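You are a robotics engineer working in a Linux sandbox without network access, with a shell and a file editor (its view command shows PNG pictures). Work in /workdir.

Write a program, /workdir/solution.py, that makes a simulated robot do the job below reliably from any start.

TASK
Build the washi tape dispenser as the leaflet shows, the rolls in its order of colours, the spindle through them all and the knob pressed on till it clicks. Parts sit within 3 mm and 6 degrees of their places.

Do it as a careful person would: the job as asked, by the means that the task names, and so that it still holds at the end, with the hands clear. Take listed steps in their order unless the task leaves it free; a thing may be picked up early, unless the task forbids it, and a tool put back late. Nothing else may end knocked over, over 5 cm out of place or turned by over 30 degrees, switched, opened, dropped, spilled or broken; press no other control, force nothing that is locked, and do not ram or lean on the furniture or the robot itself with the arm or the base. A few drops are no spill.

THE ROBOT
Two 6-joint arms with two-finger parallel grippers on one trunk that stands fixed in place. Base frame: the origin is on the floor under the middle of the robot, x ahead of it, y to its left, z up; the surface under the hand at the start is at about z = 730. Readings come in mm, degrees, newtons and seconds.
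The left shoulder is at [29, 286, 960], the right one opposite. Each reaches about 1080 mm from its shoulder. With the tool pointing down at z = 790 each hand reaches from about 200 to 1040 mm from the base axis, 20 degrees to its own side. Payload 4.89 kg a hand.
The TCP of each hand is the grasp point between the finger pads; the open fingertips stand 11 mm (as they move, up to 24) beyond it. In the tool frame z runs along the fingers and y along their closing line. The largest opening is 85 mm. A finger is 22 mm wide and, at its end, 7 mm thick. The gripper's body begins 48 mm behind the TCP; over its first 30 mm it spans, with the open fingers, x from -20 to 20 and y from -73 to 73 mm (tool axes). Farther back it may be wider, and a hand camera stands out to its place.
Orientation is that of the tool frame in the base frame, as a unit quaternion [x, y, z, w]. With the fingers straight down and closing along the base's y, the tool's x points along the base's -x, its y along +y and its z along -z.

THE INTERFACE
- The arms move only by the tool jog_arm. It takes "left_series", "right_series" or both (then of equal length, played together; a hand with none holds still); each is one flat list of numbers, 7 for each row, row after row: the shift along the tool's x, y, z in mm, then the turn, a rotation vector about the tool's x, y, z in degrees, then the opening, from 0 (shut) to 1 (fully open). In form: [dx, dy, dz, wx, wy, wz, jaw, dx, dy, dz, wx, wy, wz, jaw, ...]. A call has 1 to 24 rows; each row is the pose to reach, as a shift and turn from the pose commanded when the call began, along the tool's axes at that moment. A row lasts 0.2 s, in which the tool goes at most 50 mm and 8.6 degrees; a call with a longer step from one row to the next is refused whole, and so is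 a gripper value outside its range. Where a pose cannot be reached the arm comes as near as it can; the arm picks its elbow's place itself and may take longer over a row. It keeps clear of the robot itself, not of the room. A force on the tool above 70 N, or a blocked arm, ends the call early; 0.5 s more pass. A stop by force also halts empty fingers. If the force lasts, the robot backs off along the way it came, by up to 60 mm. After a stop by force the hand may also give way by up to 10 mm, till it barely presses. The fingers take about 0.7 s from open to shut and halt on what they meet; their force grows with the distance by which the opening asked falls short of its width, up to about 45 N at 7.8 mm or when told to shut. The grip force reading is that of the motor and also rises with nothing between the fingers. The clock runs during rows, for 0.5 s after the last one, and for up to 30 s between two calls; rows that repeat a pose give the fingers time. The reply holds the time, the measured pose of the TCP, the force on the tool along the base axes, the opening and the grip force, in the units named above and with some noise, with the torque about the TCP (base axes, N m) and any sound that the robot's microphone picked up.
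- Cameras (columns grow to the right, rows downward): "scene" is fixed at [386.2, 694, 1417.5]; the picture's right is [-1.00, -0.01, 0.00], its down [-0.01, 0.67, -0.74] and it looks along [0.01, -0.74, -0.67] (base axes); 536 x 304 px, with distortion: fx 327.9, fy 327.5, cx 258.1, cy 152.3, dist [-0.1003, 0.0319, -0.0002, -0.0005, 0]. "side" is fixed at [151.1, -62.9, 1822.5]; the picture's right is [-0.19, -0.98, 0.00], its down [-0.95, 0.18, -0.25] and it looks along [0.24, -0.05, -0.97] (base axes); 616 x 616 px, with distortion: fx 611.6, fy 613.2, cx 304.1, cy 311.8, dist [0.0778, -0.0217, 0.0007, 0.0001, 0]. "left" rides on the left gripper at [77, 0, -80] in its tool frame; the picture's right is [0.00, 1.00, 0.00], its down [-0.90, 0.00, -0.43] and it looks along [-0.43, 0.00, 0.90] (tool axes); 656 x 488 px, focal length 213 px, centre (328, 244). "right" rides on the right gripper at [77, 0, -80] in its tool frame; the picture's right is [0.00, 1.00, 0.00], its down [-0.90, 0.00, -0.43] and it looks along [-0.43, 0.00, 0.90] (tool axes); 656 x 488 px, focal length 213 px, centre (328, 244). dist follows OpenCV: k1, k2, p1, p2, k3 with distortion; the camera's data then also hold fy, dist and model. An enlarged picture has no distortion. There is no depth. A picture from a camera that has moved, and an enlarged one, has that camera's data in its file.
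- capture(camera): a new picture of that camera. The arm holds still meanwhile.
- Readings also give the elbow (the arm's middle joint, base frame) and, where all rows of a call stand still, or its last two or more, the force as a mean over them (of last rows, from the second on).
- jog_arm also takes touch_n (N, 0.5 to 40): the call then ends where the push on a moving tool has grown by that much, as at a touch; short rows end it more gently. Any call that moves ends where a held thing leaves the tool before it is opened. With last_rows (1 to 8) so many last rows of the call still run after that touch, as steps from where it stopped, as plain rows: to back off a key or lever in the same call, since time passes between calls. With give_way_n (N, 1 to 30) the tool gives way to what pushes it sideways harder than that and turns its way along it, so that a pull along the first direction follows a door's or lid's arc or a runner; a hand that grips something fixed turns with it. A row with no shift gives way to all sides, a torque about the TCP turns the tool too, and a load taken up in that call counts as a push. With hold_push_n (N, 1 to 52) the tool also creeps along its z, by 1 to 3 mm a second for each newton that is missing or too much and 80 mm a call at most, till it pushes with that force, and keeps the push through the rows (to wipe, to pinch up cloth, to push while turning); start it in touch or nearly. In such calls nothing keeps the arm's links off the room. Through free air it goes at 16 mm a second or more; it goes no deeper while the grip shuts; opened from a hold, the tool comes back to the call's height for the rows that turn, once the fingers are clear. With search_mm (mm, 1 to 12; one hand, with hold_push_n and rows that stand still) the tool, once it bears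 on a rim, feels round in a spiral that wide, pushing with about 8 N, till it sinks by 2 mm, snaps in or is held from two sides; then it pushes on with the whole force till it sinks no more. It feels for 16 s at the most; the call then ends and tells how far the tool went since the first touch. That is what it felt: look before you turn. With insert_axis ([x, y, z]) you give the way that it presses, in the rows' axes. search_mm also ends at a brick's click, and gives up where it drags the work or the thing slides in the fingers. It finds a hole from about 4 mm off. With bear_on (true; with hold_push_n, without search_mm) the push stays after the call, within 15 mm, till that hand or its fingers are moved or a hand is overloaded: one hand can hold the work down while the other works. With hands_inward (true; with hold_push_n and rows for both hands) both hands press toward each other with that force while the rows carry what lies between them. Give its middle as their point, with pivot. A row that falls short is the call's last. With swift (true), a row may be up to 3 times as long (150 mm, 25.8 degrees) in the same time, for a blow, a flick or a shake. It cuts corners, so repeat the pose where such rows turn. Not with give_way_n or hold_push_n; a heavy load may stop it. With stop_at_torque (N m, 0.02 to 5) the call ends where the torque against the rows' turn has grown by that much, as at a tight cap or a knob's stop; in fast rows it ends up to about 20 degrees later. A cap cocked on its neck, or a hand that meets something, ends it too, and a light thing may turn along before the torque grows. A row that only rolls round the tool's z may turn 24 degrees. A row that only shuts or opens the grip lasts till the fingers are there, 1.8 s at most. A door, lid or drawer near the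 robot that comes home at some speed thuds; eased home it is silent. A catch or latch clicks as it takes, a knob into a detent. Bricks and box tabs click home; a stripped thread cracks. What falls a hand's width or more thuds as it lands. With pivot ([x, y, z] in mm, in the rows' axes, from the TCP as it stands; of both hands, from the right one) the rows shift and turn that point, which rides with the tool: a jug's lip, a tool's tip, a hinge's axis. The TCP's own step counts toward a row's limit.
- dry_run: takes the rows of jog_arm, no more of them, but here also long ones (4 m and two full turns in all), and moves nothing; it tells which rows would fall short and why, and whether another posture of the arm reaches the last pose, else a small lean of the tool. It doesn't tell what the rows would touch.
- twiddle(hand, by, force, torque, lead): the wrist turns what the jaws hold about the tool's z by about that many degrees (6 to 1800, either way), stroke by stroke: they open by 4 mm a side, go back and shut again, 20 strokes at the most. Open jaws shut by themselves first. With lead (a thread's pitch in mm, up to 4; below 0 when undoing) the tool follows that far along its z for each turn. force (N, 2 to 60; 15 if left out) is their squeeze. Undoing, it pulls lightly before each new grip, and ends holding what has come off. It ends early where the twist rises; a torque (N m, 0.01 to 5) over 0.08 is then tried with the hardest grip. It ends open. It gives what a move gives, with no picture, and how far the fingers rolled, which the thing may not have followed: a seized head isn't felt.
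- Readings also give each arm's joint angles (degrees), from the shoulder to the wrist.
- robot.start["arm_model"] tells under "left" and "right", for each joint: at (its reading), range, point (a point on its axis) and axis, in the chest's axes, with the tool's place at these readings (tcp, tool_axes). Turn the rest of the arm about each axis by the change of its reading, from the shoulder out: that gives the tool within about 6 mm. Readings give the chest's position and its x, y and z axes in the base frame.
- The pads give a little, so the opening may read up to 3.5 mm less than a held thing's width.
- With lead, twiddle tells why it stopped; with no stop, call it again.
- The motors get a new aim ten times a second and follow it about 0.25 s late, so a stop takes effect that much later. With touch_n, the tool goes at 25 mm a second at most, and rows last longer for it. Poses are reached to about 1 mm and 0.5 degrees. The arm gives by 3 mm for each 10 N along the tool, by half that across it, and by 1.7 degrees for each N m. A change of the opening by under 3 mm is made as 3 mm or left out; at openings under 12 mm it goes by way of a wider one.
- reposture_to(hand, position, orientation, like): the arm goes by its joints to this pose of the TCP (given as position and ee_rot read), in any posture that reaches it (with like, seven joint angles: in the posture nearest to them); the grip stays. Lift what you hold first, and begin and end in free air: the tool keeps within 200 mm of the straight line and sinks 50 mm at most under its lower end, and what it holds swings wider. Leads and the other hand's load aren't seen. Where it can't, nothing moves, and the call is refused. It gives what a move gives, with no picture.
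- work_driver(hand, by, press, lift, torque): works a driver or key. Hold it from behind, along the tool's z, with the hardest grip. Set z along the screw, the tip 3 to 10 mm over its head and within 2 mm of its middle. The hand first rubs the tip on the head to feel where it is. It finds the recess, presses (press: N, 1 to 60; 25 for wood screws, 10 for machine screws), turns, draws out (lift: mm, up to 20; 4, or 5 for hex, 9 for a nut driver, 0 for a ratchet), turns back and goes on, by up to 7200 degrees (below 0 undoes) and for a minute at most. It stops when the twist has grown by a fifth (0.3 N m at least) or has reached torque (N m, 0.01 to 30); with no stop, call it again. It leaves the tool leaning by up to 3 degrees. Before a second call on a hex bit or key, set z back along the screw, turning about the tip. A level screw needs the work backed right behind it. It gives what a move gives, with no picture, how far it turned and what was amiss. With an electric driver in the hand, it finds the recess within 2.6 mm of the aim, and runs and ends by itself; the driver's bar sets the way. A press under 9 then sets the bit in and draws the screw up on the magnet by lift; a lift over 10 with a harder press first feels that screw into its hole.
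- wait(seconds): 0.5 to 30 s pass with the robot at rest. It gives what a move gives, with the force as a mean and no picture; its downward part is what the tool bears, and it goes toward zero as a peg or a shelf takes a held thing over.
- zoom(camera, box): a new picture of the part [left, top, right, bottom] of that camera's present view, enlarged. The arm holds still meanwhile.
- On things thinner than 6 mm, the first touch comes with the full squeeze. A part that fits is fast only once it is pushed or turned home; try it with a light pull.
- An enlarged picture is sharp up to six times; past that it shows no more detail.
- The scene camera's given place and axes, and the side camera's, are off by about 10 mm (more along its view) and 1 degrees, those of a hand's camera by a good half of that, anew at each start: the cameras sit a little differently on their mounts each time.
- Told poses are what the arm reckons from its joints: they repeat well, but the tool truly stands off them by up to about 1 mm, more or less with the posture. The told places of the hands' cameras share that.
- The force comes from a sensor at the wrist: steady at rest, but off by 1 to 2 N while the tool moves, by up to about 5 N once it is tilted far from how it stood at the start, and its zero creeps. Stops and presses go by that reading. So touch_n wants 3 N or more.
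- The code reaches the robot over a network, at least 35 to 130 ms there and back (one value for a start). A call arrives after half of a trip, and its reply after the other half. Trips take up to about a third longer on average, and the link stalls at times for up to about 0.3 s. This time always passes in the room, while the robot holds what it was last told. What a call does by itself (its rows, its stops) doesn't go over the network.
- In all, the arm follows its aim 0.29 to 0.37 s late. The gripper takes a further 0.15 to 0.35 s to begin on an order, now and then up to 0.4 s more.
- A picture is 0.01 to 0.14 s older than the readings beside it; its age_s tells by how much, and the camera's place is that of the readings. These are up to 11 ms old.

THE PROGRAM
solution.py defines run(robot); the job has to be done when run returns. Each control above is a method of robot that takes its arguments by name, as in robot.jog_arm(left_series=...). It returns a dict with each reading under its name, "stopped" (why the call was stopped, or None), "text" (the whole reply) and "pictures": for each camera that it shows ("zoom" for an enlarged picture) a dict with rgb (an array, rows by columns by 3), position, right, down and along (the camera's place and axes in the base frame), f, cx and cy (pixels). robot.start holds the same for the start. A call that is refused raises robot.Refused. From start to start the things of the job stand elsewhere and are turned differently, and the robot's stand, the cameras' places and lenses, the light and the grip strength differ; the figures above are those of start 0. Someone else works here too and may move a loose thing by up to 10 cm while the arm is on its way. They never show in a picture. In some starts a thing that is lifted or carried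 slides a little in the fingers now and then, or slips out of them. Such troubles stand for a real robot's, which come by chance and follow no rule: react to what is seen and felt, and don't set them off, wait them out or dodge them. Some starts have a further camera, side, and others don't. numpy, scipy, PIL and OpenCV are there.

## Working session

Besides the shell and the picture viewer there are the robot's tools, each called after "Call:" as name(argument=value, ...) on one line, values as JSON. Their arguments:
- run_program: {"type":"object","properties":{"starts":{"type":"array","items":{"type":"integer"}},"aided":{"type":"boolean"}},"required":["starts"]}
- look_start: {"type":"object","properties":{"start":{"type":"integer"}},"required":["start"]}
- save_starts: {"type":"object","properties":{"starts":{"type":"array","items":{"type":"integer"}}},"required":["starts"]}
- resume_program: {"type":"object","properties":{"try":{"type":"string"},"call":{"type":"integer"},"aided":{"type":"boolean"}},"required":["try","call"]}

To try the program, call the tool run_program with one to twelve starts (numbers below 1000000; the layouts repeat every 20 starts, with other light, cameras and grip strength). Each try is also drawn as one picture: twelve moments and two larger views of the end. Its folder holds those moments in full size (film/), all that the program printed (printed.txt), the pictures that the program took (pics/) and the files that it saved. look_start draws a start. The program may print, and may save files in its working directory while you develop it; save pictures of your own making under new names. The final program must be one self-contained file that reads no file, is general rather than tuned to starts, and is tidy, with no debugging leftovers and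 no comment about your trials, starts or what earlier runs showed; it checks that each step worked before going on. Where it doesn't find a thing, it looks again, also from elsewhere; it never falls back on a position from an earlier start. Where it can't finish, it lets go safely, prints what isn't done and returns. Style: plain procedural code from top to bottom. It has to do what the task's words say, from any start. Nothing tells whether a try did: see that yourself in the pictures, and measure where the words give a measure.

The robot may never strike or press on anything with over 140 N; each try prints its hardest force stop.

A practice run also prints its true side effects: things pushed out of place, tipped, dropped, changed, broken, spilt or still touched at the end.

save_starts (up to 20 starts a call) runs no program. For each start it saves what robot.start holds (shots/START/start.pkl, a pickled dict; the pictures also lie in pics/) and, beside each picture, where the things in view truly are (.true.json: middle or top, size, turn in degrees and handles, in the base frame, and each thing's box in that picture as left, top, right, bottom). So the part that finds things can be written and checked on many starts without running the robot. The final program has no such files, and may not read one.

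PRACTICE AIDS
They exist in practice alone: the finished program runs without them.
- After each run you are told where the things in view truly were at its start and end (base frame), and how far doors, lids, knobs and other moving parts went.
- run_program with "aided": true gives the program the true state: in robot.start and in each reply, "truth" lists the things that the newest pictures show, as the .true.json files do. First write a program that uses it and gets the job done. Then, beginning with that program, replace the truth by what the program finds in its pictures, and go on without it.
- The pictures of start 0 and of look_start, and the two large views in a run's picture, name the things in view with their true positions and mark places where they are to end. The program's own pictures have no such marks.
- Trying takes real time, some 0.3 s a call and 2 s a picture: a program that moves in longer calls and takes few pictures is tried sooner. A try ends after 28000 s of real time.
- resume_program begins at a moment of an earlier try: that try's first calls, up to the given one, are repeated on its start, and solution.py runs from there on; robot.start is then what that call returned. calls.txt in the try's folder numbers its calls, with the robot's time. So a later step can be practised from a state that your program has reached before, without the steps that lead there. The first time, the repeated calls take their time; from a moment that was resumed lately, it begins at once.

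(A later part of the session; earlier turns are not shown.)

```bash
cd /workdir; sed -n 40,80p dev/p8_build.py; sed -n 190,245p dev/p8_build.py; cat dev/ed.py; grep -h "knob on" runs/02[5679]*/trace.txt runs/03[13]*/trace.txt | awk '{print $5}' | sort -n | uniq -c | tr '\n' ';'; grep -h "searched" runs/02[05679]*/trace.txt runs/03[13]*/trace.txt | cut -c1-60 | awk '{print}' | head -60
```

```text
def lower_in(hand, yaws, above, slack, aside=0.0, step=0.6):
    """Lowers the held part into its seat. Where it lands on the rim, the hand feels round for the way in.

    Fingers that land on the next roll would pull that out, so they let their own roll drop the last bit.
    """
    name, _ = load[hand]
    make_room(hand)
    options = [tool_for(hand, seat(name), down(yaw)) for yaw in yaws]
    options.sort(key=lambda pose: effort(hand, pose) - 30 * min(3, clearance(carry(pose, hand_points(45))[None])[0]))
    if not any(travel(hand, raised(goal, above), then=[goal]) for goal in options):
        raise Trouble('the %s arm cannot reach the place of the %s' % (hand, name))
    attitude = aim[hand]
    for nudge in either_way(0, step, 2 * step, 3 * step):
        goal = shift(y=aside + nudge) @ aim_at_seat(hand, attitude)
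        move(hand, raised(goal, above))
        any(feel(hand, raised(goal, height), stride=3) for height in (24, 14, -4))
        print('  lower', name, nudge, (tool(hand) - goal)[:3, 3].round(1), force(hand))  # DBG
        if kind(name) == 'cheek' and 2.5 < height_left(hand) < 14:
            play({hand: [aim[hand]] * 2}, hold_push_n=8, search_mm=3, insert_axis=list(-aim[hand][2, :3]))
            aim[hand] = placed(aim[hand], tool(hand)[:3, 3])
            print('  searched', name, (tool(hand) - goal)[:3, 3].round(1), force(hand))  # DBG
        if height_left(hand) < 2.5 or kind(name) == 'roll' and 8 < height_left(hand) < 19:
            release(hand, slack)
            move(hand, raised(aim[hand], above), 10)
            return
        move(hand, raised(goal, above), 10)
    raise Trouble('the %s does not go into its place' % name)


def fit_cheek(hand):
    hand = hand_over(hand) if reading[hand + '_width'] > 20 else hand
    lower_in(hand, [0], 35, 10)


def fit_roll(hand):
    slant = 90 - abs(90 - tilt_of(load[hand][1]))
    if 33 < slant < 70:
        set_down(hand)
    else:
def press_together():
    """Presses the knob on between both hands, in steps and evenly from both sides, until it clicks."""
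    pushes = dict(left=0.0, right=0.0)
    for _ in range(30):
        if heard or max(pushes.values()) > 55:
            break
        paths = {}
        for hand in SIDE:
            axes, more = aim[hand][:3, :3], np.clip(4 + 0.7 * (pushes[OTHER[hand]] - pushes[hand]), -2, 6)
            paths[hand] = [shift(*axes @ (COMPLIANCE * axes[1] * -SIDE[hand] * more)) @ aim[hand]] * 2
        play(paths)
        pushes = {hand: (force(hand) - unloaded[hand])[1] * SIDE[hand] for hand in SIDE}
        print('   press %.1f %.1f' % tuple(pushes.values()), reading['left_position'], reading['right_position'], heard)  # DBG
    play({hand: [placed(aim[hand], tool(hand)[:3, 3])] * 2 for hand in SIDE})


def shows_hole(view, pose):
    """Whether the knob's face that ought to be plain has the hole in it."""
    spots = np.vstack([np.c_[ring(radius), np.full(48, 8)] for radius in (1, 3, 5, 7, 9)])
    light = sample(view['image'], project(view, carry(pose, spots))).sum(-1)
    print('  hole?', np.percentile(light, [10, 50, 90]).round(2))  # DBG
    return np.percentile(light, 10) < 0.52 * np.percentile(light, 90)


def fit_knob(hand):
    """Slides the knob onto the spindle's peg and presses it on, with the right hand backing the spindle."""
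    if shows_hole(check_load(hand), tool(hand) @ load[hand][1]):
        load[hand] = 'knob', load[hand][1] @ turn('x', 180)
        return set_down(hand)
    attitude, outside = down(90, 60), shift(y=16)
    heard.clear()
    reach_in('right', head_at_home(), 18)
    go(hand, shift(0, 25, 0) @ tool_for(hand, seat('knob'), attitude), then=[tool_for(hand, seat('knob'), attitude)])
    for x, z in ((0, 0), (0, 1.5), (0, -1.5), (1.5, 0), (-1.5, 0), (0, 3), (0, -3)):
        if push_spindle() > 3:
            break
        goal = shift(x, 0, z) @ aim_at_seat(hand, attitude)
        move(hand, outside @ goal)
        unloaded[hand] = force(hand)
        feel(hand, shift(y=-2) @ goal, stride=1.5)
        short = (tool(hand) - goal + fingertip('right', head_at_home()) - tool('right'))[1, 3]
        print('  knob on', x, z, round(short, 1), (tool(hand) - goal)[:3, 3].round(1), force(hand))  # DBG
        if short < 5:
            press_together()
            release(hand, 12)
            move(hand, aim[hand] @ shift(z=-45), 10)
            return back_off('right')
        move(hand, outside @ goal, 5)
    back_off('right')
    raise Trouble('the knob does not go onto the peg')


def press_knob():
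    """Presses a knob that sits loose on the peg, with the shut fingers of both hands."""
    face = carry(seat('knob'), [0, 0, 8])
    reach_in('right', head_at_home(), 25)
def sub(f,a,b,n=1):
    f='/workdir/dev/'+f; s=open(f).read(); assert a in s,(f,a); open(f,'w').write(s.replace(a,b,n))
def between(f,a,b,new):
    f='/workdir/dev/'+f; s=open(f).read(); i=s.index(a); j=s.index(b,i) if b else len(s); open(f,'w').write(s[:i]+new+s[j:])
      1 0.6;      1 0.9;      1 1.3;      1 1.4;      1 1.5;      3 1.6;      1 1.7;      2 1.8;      3 1.9;      4 2.0;      2 2.2;      2 2.3;      2 2.4;      1 2.5;      2 2.6;      3 2.7;      1 2.8;      1 2.9;      6 3.0;      1 3.1;      2 3.2;      3 3.3;      1 3.8;      1 7.9;      2 8.3;      2 8.7;      2 8.8;      2 8.9;      5 9.0;      3 9.1;      4 9.2;      5 9.3;      7 9.4;     10 9.5;      6 9.6;      2 9.7;      2 9.8;      2 9.9;      2 10.0;      2 10.1;      1 10.2;      1 10.3;      6 10.4;      2 10.6;      2 10.8;      1 10.9;      3 11.0;      3 11.1;      4 11.2;      4 11.3;      1 11.4;      2 11.5;      1 11.7;      1 11.8;      2 12.0;      2 12.2;      1 12.3;      1 12.4;      1 12.7;      2 12.8;      1 12.9;      2 13.0;      1 13.1;      1 13.2;      2 13.4;      1 13.9;      2 14.0;      1 14.1;      1 14.2;      1 14.6;      2 14.7;      1 15.3;      2 15.6;      1 15.8;      1 16.0;  searched left cheek [ 0.6 -0.3  0.4] [-0.3 -0.1  1.1]
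  searched left cheek [ 0.5 -0.6  0.2] [-0.9  0.4  1.2]
  searched right cheek [ 0.5 -0.8  0.9] [-1.2  0.5  0.6]
  searched left cheek [-0.5  0.6 -1. ] [ 2.5 -0.7  6.9]
  searched right cheek [-1.6  1.2  0.3] [ 0.3  0.6 -0.1]
  searched left cheek [ 0.4 -0.6  0.2] [0.  0.3 0.4]
  searched right cheek [-2.6 -2.4  2.3] [0.8 1.4 0.3]
  searched right cheek [0.1 0.2 0.2] [-0.7  0.   1.2]
  searched left cheek [-0.5 -0.1 -0.2] [-0.1  1.1  2.1]
  searched right cheek [-0.4  0.4 -0.1] [-0.3 -0.1  0.5]
  searched left cheek [ 0.8  0.4 -0.2] [-1.   0.1  1.3]
  searched right cheek [1.  3.7 0.1] [-4.  -4.8  7.1]
  searched right cheek [0.4 0.8 0.7] [0.9 0.1 2. ]
  searched left cheek [ 0.  -0.1  0.2] [-0.2  0.4  1. ]
  searched left cheek [-1.8 -1.   1. ] [ 0.4 -1.8  0.4]
  searched left cheek [ 0.6 -0.6  0.7] [-0.2  0.   0.6]
  searched right cheek [-0.9 -0.8  0.4] [0.5 1.1 2.5]
  searched left cheek [ 0.3 -0.  -0.6] [-1.1  0.7  1.6]
  searched right cheek [ 0.5 -1.3 -0.1] [-0.6  0.3  0.6]
  searched left cheek [ 0.9 -0.5  0.5] [-0.8  0.2  0.4]
  searched left cheek [-0.4  1.1 -0.6] [-3.7 -1.1  8.6]
  searched left cheek [-1.1 -0.5  0.1] [-0.2 -0.2 -1. ]
  searched left cheek [-0.7  4.  -0.4] [-2.5 -9.   7.9]
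  searched right cheek [ 0.1 -0.2  0.3] [-0.5 -0.3  0.3]
  searched left cheek [-1.7 -1.6  0.3] [0.4 0.2 0.7]
  searched right cheek [-1.7  0.8  0.1] [ 0.5 -0.7  0.6]
  searched left cheek [0.2 0.5 2.1] [-11.1   0.2   9.3]
  searched left cheek [ 0.9  0.  10.9] [-2.9  0.   8.6]
  searched left cheek [ 0.4 -0.8 11.1] [3.7 1.1 7.7]
  searched left cheek [-0.8  1.  10.7] [ 2.3 -0.9  8.3]
  searched left cheek [ 0.5 -0.9 10. ] [-0.8  0.7  6.3]
  searched left cheek [ 0.2 -0.8 11.6] [-3.2  3.3  8. ]
  searched left cheek [-0.8 -2.2  0.2] [0.5 0.3 1.3]
  searched right cheek [-1.2  2.7 -0.1] [-3.  -6.2  8. ]
  searched right cheek [-1.4  0.3  0.4] [0.9 0.  0.3]
  searched left cheek [0.8 0.2 0.1] [-0.1 -0.1  1.3]
  searched left cheek [-0.7  0.3  9.2] [-2.7 -1.8  7.6]
  searched left cheek [-0.5  3.   8.4] [-0.9 -0.3  6.9]
  searched left cheek [-0.9  2.   8.4] [-0.8 -0.3  9.2]
  searched left cheek [-1.4 -0.4 10.4] [1.5 2.6 7.7]
  searched left cheek [-2.  -0.1 11. ] [3.2 3.4 9. ]
  searched left cheek [ 0.7  0.5 10.2] [ 1.  -0.2  7.5]
  searched left cheek [ 1.2  1.9 10.3] [3.3 0.1 8.6]
  searched left cheek [ 1.1 -1.1 10.3] [2.  3.1 7.6]
  searched left cheek [ 1.6  0.1 10.5] [2.4 0.4 6.3]
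  searched left cheek [ 0.6  2.1 10.4] [-1.   0.   8.4]
  searched left cheek [-0.6  1.9 11.6] [3.1 0.1 8.2]
  searched left cheek [ 0.8  2.2 11.1] [ 3.  -0.3  7.4]
  searched left cheek [-0.7 -2.4  0.2] [0.  0.7 1.3]
  searched right cheek [-0.3 -0.5  0.5] [-0.8  0.3  0.8]
  searched left cheek [-1.5 -1.2  0.1] [-0.1  0.6  1. ]
  searched right cheek [-0.2  0.2  0.1] [ 0.2  0.8 -0.6]
  searched left cheek [ 2.2 -1.5  3.6] [0.4 0.5 0. ]
  searched left cheek [ 1.5 -1.8  3.6] [-0.6  0.4  0.2]
  searched left cheek [-1.2 -0.1 11.7] [-2.5  2.7  8.9]
  searched left cheek [ 0.2 -1.6  3.8] [ 0.  -0.4  0. ]
  searched left cheek [ 0.6 -2.2  3.9] [0.  0.8 0.6]
  searched left cheek [-1.4 -1.6  3.8] [-0.4  0.3 -0.2]
  searched left cheek [ 1.1 -1.4  3.7] [0.3 0.4 0.1]
  searched left cheek [-4.1  3.1 11.7] [-4.1  3.8  8.7]
```

```bash
cd /workdir; ls dev; wc -l dev/p*.py
```

```text
build.py
cal0.pkl
cal0.py
cal1.pkl
cal1.py
calls.py
data1.pkl
dbg.py
ed.py
explore_lib.py
final_032.py
good_020.py
gt1.pkl
ik.py
lib2.py
m2.py
meas.py
mont.py
p1_shapes.py
p2_motion.py
p3_camera.py
p4_fit.py
p5_board.py
p6_find.py
p7_grip.py
p8_build.py
rp.py
sol.py
t1.py
t10.py
t11.py
t12.py
t13.py
t14.py
t15.py
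t16.py
t17.py
t2.py
t3.py
t4.py
t5.py
t6.py
t7.py
t8.py
t9.py
truth.py
vis.py
vm.py
x_survey.py
  240 dev/p1_shapes.py
  307 dev/p2_motion.py
  113 dev/p3_camera.py
  143 dev/p4_fit.py
  129 dev/p5_board.py
  238 dev/p6_find.py
  253 dev/p7_grip.py
  360 dev/p8_build.py
 1783 total
```

```bash
cd /workdir; cat dev/p8_build.py; cat dev/ed.py; cat dev/build.py
```

```text
# ---------------------------------------------------------------- building


def is_seated(name, view):
    """Whether a part lies in its place, as far as a picture can tell. A bar is judged by both its ends.

    Nothing can lie below its seat, so what seems to is taken to be nearer along the line of sight.
    """
    pose = aligned(name, where[name], seat(name))
    marks = [[0, y, 0] for y in ((-80, 80) if kind(name) == 'rail' else (0,))]
    offsets, sight = carry(pose, marks) - carry(seat(name), marks), view['pose'][:3, 3] - pose[:3, 3]
    offsets -= np.minimum(offsets[:, 2:], 0) * sight / sight[2]
    turned = 0 if kind(name) == 'rail' else length(untwist(inverse(seat(name)) @ pose)[3:])
    if name in handled: print('  seated?', name, offsets.round(1).tolist(), round(turned, 1))  # DBG
    return near_seat(name, pose) and length(offsets * [1, 1, 0.7]).max() < 3.5 and turned < 7


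def measure_base(view, with_cheeks):
    """Corrects the place of the base, which has some play on the board. The bars have to go by the cheeks on it."""
    shape = SHAPES['frame' if with_cheeks else 'base']
    blockers = [thing for thing in others('base') if not (with_cheeks and thing[0] is SHAPES['cheek'])]
    level = shift(*where['base'][:2, 3], MAT_Z) @ turn('z', heading(where['base'][:3, 0]))
    fits = [fit([view], shape, level, [1.5, 1.5, 1, 0.15, 0.15, 0.7], reaches, blockers)
            for reaches in (NARROW, WIDE[2:])]
    where['base'] = max(fits, key=lambda pose: agreement(view, shape, pose, blockers))
    print('  base', untwist(inverse(where['board']) @ where['base']).round(1), '%.2f' % agreement(view, shape, where['base'], blockers))  # DBG


def aim_at_seat(hand, attitude):
    """Measures the held part and the base in one picture. Gives the tool pose that seats the part."""
    name, _ = load[hand]
    measure_base(check_load(hand, around(seat(name)[:3, 3] - 20 * UP, 55)), kind(name) == 'rail')
    return tool_for(hand, seat(name), attitude)


def height_left(hand):
    """How far the held part is above its seat."""
    name, grip = load[hand]
    return (tool(hand) @ grip - seat(name))[2, 3]


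def lower_in(hand, yaws, above, slack, aside=0.0, step=0.6):
    """Lowers the held part into its seat. Where it lands on the rim, the hand feels round for the way in.

    Fingers that land on the next roll would pull that out, so they let their own roll drop the last bit.
    """
    name, _ = load[hand]
    make_room(hand)
    options = [tool_for(hand, seat(name), down(yaw)) for yaw in yaws]
    options.sort(key=lambda pose: effort(hand, pose) - 30 * min(3, clearance(carry(pose, hand_points(45))[None])[0]))
    if not any(travel(hand, raised(goal, above), then=[goal]) for goal in options):
        raise Trouble('the %s arm cannot reach the place of the %s' % (hand, name))
    attitude = aim[hand]
    for nudge in either_way(0, step, 2 * step, 3 * step):
        goal = shift(y=aside + nudge) @ aim_at_seat(hand, attitude)
        move(hand, raised(goal, above))
        any(feel(hand, raised(goal, height), stride=3) for height in (24, 14, -4))
        print('  lower', name, nudge, (tool(hand) - goal)[:3, 3].round(1), force(hand))  # DBG
        if kind(name) == 'cheek' and 2.5 < height_left(hand) < 14:
            play({hand: [aim[hand]] * 2}, hold_push_n=8, search_mm=3, insert_axis=list(-aim[hand][2, :3]))
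            aim[hand] = placed(aim[hand], tool(hand)[:3, 3])
            print('  searched', name, (tool(hand) - goal)[:3, 3].round(1), force(hand))  # DBG
        if height_left(hand) < 2.5 or kind(name) == 'roll' and 8 < height_left(hand) < 19:
            release(hand, slack)
            move(hand, raised(aim[hand], above), 10)
            return
        move(hand, raised(goal, above), 10)
    raise Trouble('the %s does not go into its place' % name)


def fit_cheek(hand):
    hand = hand_over(hand) if reading[hand + '_width'] > 20 else hand
    lower_in(hand, [0], 35, 10)


def fit_roll(hand):
    slant = 90 - abs(90 - tilt_of(load[hand][1]))
    if 33 < slant < 70:
        set_down(hand)
    else:
        hand = hand_over(hand) if slant < 45 else hand
        lower_in(hand, [-90], 55, 9, aside=-0.45)


def fit_rail(hand):
    """A bar fits the notches only with its narrow side across them. The opening tells which side is held."""
    (name, grip), width = load[hand], reading[hand + '_width']
    print('  bar width', reading[hand + '_width'])  # DBG
    if width > 12.6 or abs(grip[0, 3]) > 56:
        return set_down(hand)
    across = grip[:3, 2 if width > 11 else 0]
    load[hand] = name, placed(swing(across, [0, np.copysign(1, across[1]), 0]) @ grip, grip[:3, 3])
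    if width > 11:
        hand_over(hand)
    else:
        lower_in(hand, [-90, 90], 40, 4.5, step=1.0)


def fingertip(hand, point):
    """The tool pose in which the edge of the shut fingertips meets a point at the dispenser's end."""
    return shift(*point) @ down(90 * SIDE[hand], 15) @ shift(-11, 0, -25)


def reach_in(hand, point, distance):
    """Brings a hand's shut fingers to some distance outside a point at the dispenser's end."""
    opening[hand] = 0
    go(hand, fingertip(hand, point + [0, distance * SIDE[hand], 0]), then=[fingertip(hand, point)])
    unloaded[hand] = force(hand)


def back_off(hand):
    move(hand, shift(y=20 * SIDE[hand]) @ aim[hand], 10)


def head_at_home():
    return carry(seat('spindle'), [0, 0, -93])


def push_spindle():
    """Pushes the spindle toward home with the right hand's shut fingers, which stay there. Tells how short it is."""
    short = feel('right', fingertip('right', head_at_home()), touch=8, stride=3)
    print('  pushed', round(short, 1), force('right'), force('left'), reading['right_position'], reading['left_position'])  # DBG
    where['spindle'] = seat('spindle') @ shift(z=-short)
    return short


def push_with_end_raised():
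    """Raises the spindle's far end to the left cheek's hole by the last roll, and pushes again."""
    grasp = aligned(ROLLS[0], seat(ROLLS[0]), down(-90) @ inverse(RIM_GRIP)) @ RIM_GRIP
    opening['left'] = 52
    go('left', raised(grasp, 45), then=[grasp])
    if feel('left', grasp, touch=5) < 3:
        set_jaws('left', squeeze_for(ROLLS[0]))
        move('left', raised(grasp, 3.2))
        push_spindle()
        move('left', grasp)
        set_jaws('left', 52)
    move('left', raised(grasp, 45), 10)


def send_home():
    """Pushes the spindle's end through the left cheek, while the left hand keeps that from tipping."""
    brow = carry(seat('left cheek'), [0, 4, 19])
    reach_in('right', head_at_home(), 18 + max(0, (seat('spindle') - where['spindle'])[1, 3]))
    reach_in('left', brow, 25)
    feel('left', fingertip('left', brow), touch=6, stride=3)
    if push_spindle() > 2.5:
        back_off('right')
        back_off('left')
        push_with_end_raised()
    else:
        back_off('left')
    back_off('right')


def push_spindle_back():
    """Pushes the spindle's end back, out of the way of the left cheek."""
    end = carry(seat('spindle'), [0, 1, 93])
    make_room('left')
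    reach_in('left', end, 20)
    feel('left', fingertip('left', end - [0, 21, 0]), touch=8, stride=3)
    where['spindle'] = seat('spindle') @ shift(z=-21)
    done.discard('spindle')
    back_off('left')


def fit_spindle(hand):
    """Feeds the spindle through the right cheek and the rolls as far as the fingers allow, then sends it home."""
    make_room(hand)
    attitude = down(-90, 30)
    go(hand, tool_for(hand, seat('spindle') @ shift(z=-182), attitude))
    goal = aim_at_seat(hand, attitude)
    outside, fed = (shift(*seat('spindle')[:3, 2] * -distance) @ goal for distance in (182, 42))
    back = outside
    for x, z in ((0, 1), (0, 2.5), (0, -0.5), (1.5, 1), (-1.5, 1), (0, 4), (0, -2)):
        feel(hand, shift(x, 0, z) @ back, touch=8)
        short = feel(hand, shift(x, 0, z) @ fed, touch=6)
        print('  fed', x, z, round(short, 1), force(hand))  # DBG
        if short < 3:
            break
        back = shift(*seat('spindle')[:3, 2] * -(short + 8)) @ fed
    else:
        if feel(hand, back, touch=8) + feel(hand, outside, touch=8) < 3:
            raise Trouble('the spindle does not go in')
    release(hand, 14)
    move(hand, aim[hand] @ shift(z=-50), 15)
    send_home()


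def press_together():
    """Presses the knob on between both hands, in steps and evenly from both sides, until it clicks."""
    pushes = dict(left=0.0, right=0.0)
    for _ in range(30):
        if heard or max(pushes.values()) > 55:
            break
        paths = {}
        for hand in SIDE:
            axes, more = aim[hand][:3, :3], np.clip(4 + 0.7 * (pushes[OTHER[hand]] - pushes[hand]), -2, 6)
            paths[hand] = [shift(*axes @ (COMPLIANCE * axes[1] * -SIDE[hand] * more)) @ aim[hand]] * 2
        play(paths)
        pushes = {hand: (force(hand) - unloaded[hand])[1] * SIDE[hand] for hand in SIDE}
        print('   press %.1f %.1f' % tuple(pushes.values()), reading['left_position'], reading['right_position'], heard)  # DBG
    play({hand: [placed(aim[hand], tool(hand)[:3, 3])] * 2 for hand in SIDE})


def shows_hole(view, pose):
    """Whether the knob's face that ought to be plain has the hole in it."""
    spots = np.vstack([np.c_[ring(radius), np.full(48, 8)] for radius in (1, 3, 5, 7, 9)])
    light = sample(view['image'], project(view, carry(pose, spots))).sum(-1)
    print('  hole?', np.percentile(light, [10, 50, 90]).round(2))  # DBG
    return np.percentile(light, 10) < 0.52 * np.percentile(light, 90)


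def fit_knob(hand):
    """Slides the knob onto the spindle's peg and presses it on, with the right hand backing the spindle."""
    if shows_hole(check_load(hand), tool(hand) @ load[hand][1]):
        load[hand] = 'knob', load[hand][1] @ turn('x', 180)
        return set_down(hand)
    attitude, outside = down(90, 60), shift(y=16)
    heard.clear()
    reach_in('right', head_at_home(), 18)
    go(hand, shift(0, 25, 0) @ tool_for(hand, seat('knob'), attitude), then=[tool_for(hand, seat('knob'), attitude)])
    for x, z in ((0, 0), (0, 1.5), (0, -1.5), (1.5, 0), (-1.5, 0), (0, 3), (0, -3)):
        if push_spindle() > 3:
            break
        goal = shift(x, 0, z) @ aim_at_seat(hand, attitude)
        move(hand, outside @ goal)
        unloaded[hand] = force(hand)
        feel(hand, shift(y=-2) @ goal, stride=1.5)
        short = (tool(hand) - goal + fingertip('right', head_at_home()) - tool('right'))[1, 3]
        print('  knob on', x, z, round(short, 1), (tool(hand) - goal)[:3, 3].round(1), force(hand))  # DBG
        if short < 5:
            press_together()
            release(hand, 12)
            move(hand, aim[hand] @ shift(z=-45), 10)
            return back_off('right')
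        move(hand, outside @ goal, 5)
    back_off('right')
    raise Trouble('the knob does not go onto the peg')


def press_knob():
    """Presses a knob that sits loose on the peg, with the shut fingers of both hands."""
    face = carry(seat('knob'), [0, 0, 8])
    reach_in('right', head_at_home(), 25)
    push_spindle()
    reach_in('left', face, 25)
    feel('left', fingertip('left', face - [0, 3, 0]), stride=2)
    press_together()
    for hand in SIDE:
        back_off(hand)


FITTERS = {'cheek': fit_cheek, 'roll': fit_roll, 'spindle': fit_spindle, 'knob': fit_knob, 'rail': fit_rail}


def put_right(names):
    """Looks over parts that were built in and goes back to any that were disturbed, until none has to be touched."""
    middle = on_board(z=AXIS_HEIGHT)
    for _ in range(4):
        view = photo(look_down(hands_for(names[-1], middle), middle, 200), around(middle, 100, 20))
        shares = {name: painted(view, shape_of(name), seat(name), others(name)) for name in names}
        begun = reading['time']
        print('  review', {name: round(float(share), 2) for name, share in shares.items()})  # DBG
        if not all(build_in(name) for name in names if shares[name] < (0.6 if kind(name) == 'rail' else 0.3)):
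            return False
        if max(handled.values(), default=0) < begun:
            return True
    return False


def ready_for(name):
    """Makes sure of the parts that the spindle or the knob is about to lock in."""
    if name == 'spindle':
        return put_right(ORDER[:ORDER.index(name)])
    return build_in('left cheek') and ('spindle' in done or build_in('spindle') and ready_for(name))


def advance(name):
    """Does the next thing that a part needs. Tells whether it was seen to be in its place."""
    if not load:
        threaded = name in where and near_seat(name, where[name])
        if name in ('spindle', 'knob') and not threaded and not ready_for(name):
            raise Trouble('the dispenser is not ready for the %s' % name)
        view = locate(name)
        if is_seated(name, view) and (name != 'knob' or heard):
            return True
        if name == 'spindle' and near_seat(name, where[name]):
            send_home()
        elif name == 'knob' and near_seat(name, where[name]):
            press_knob()
        elif name == 'left cheek' and 'spindle' in done:
            push_spindle_back()
        else:
            hand = hover(name, view)
            if is_seated(name, view) and name != 'knob':
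                return True
            take(hand, name)
    for hand in list(load):
        if load[hand][0] != name or name in ('spindle', 'knob') and hand != usual_hand(name):
            set_down(hand)
        else:
            FITTERS[kind(name)](hand)
    return False


def attempt(step, *arguments):
    """Runs a step and gives its result; where it runs into trouble, says so and gives None."""
    try:
        return step(*arguments)
    except (Trouble, robot.Refused) as trouble:
        print('%.0f s: %s' % (reading['time'], trouble))


def regain_bearings():
    """Finds the board anew, in case it has been shifted with all that lies on it."""
    old = where['board']
    for hand in SIDE:
        park(hand)
    get_bearings()
    where.update({name: where['board'] @ inverse(old) @ where[name] for name in ORDER if name in where})


def build_in(name):
    """Works at a part until it is seen in its place. One that stays in the hand through troubles is taken anew."""
    if name in globals().get('SKIP', ()) and name in done: return SKIP.remove(name) or True  # DBG
    done.discard(name)
    troubles = 0
    for _ in range(14):
        if reading['time'] > TIME_LIMIT:
            break
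        outcome = attempt(advance, name)
        if outcome:
            done.add(name)
            return True
        troubles = troubles + 1 if outcome is None else 0
        if troubles > 1 and load:
            attempt(set_down, next(iter(load)))
        if troubles == 4 and not load:
            attempt(regain_bearings)
    return False


def run(interface):
    global robot
    robot = interface
    reading.update(robot.start)
    if any(attempt(get_bearings) for _ in range(2)):
        attempt(survey)
        if all(build_in(name) for name in ORDER):
            attempt(put_right, ORDER[ORDER.index('spindle'):])
        for hand in list(load):
            attempt(set_down, hand)
        for hand in list(load):
            attempt(lay_down, hand, raised(aim[hand], TABLE_Z - aim[hand][2, 3]))
        for hand in SIDE:
            attempt(park, hand)
    left_to_do = [name for name in ORDER if name not in done]
    print('Not done: ' + ', '.join(left_to_do) if left_to_do else 'The dispenser is built.')
    print('end', reading['time'])  # DBG
def sub(f,a,b,n=1):
    f='/workdir/dev/'+f; s=open(f).read(); assert a in s,(f,a); open(f,'w').write(s.replace(a,b,n))
def between(f,a,b,new):
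    f='/workdir/dev/'+f; s=open(f).read(); i=s.index(a); j=s.index(b,i) if b else len(s); open(f,'w').write(s[:i]+new+s[j:])
import sys,glob,os
parts=sys.argv[1:] or sorted(glob.glob('/workdir/dev/p[0-9]_*.py'))
s=''.join(open(p).read() for p in parts)
clean=''.join(l for l in s.splitlines(True) if not l.rstrip().endswith('# DBG'))
compile(clean,'s','exec')
full=s+open('/workdir/dev/dbg.py').read()
if os.environ.get('RESUME'):
    import pickle,base64
    S={}
    for item in os.environ['RESUME'].split(','):
        d,i=item.split(':'); v=pickle.load(open('/workdir/runs/'+d+'/views.pkl','rb'))[int(i)]
        S[pickle.loads(v['state'])['reading']['time']]=base64.b64encode(v['state']); print(d,'resume at call',v['call']-1)
    resume='''
import base64
SKIP, STATES = [], %r
def get_bearings():
    globals()['get_bearings'] = _bearings
    for k, x in _pk.loads(base64.b64decode(STATES[min(STATES, key=lambda t: abs(t - reading['time']))])).items():
        if k != 'reading': globals()[k].update(x)
    SKIP.extend(done)
    for h in SIDE: aim[h] = tool(h)
    return True
def survey(): pass
'''%S
    resume='\n_bearings = get_bearings'+resume
else: resume=''
resume+='\n'+os.environ.get('EXTRA','')+'\n'
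open('/workdir/dev/sol.py','w').write(full)
s=clean if os.environ.get('FINAL') else full+resume
open('/workdir/solution.py','w').write(s); compile(s,'s','exec'); print(len(clean.split('\n')),'lines')
```

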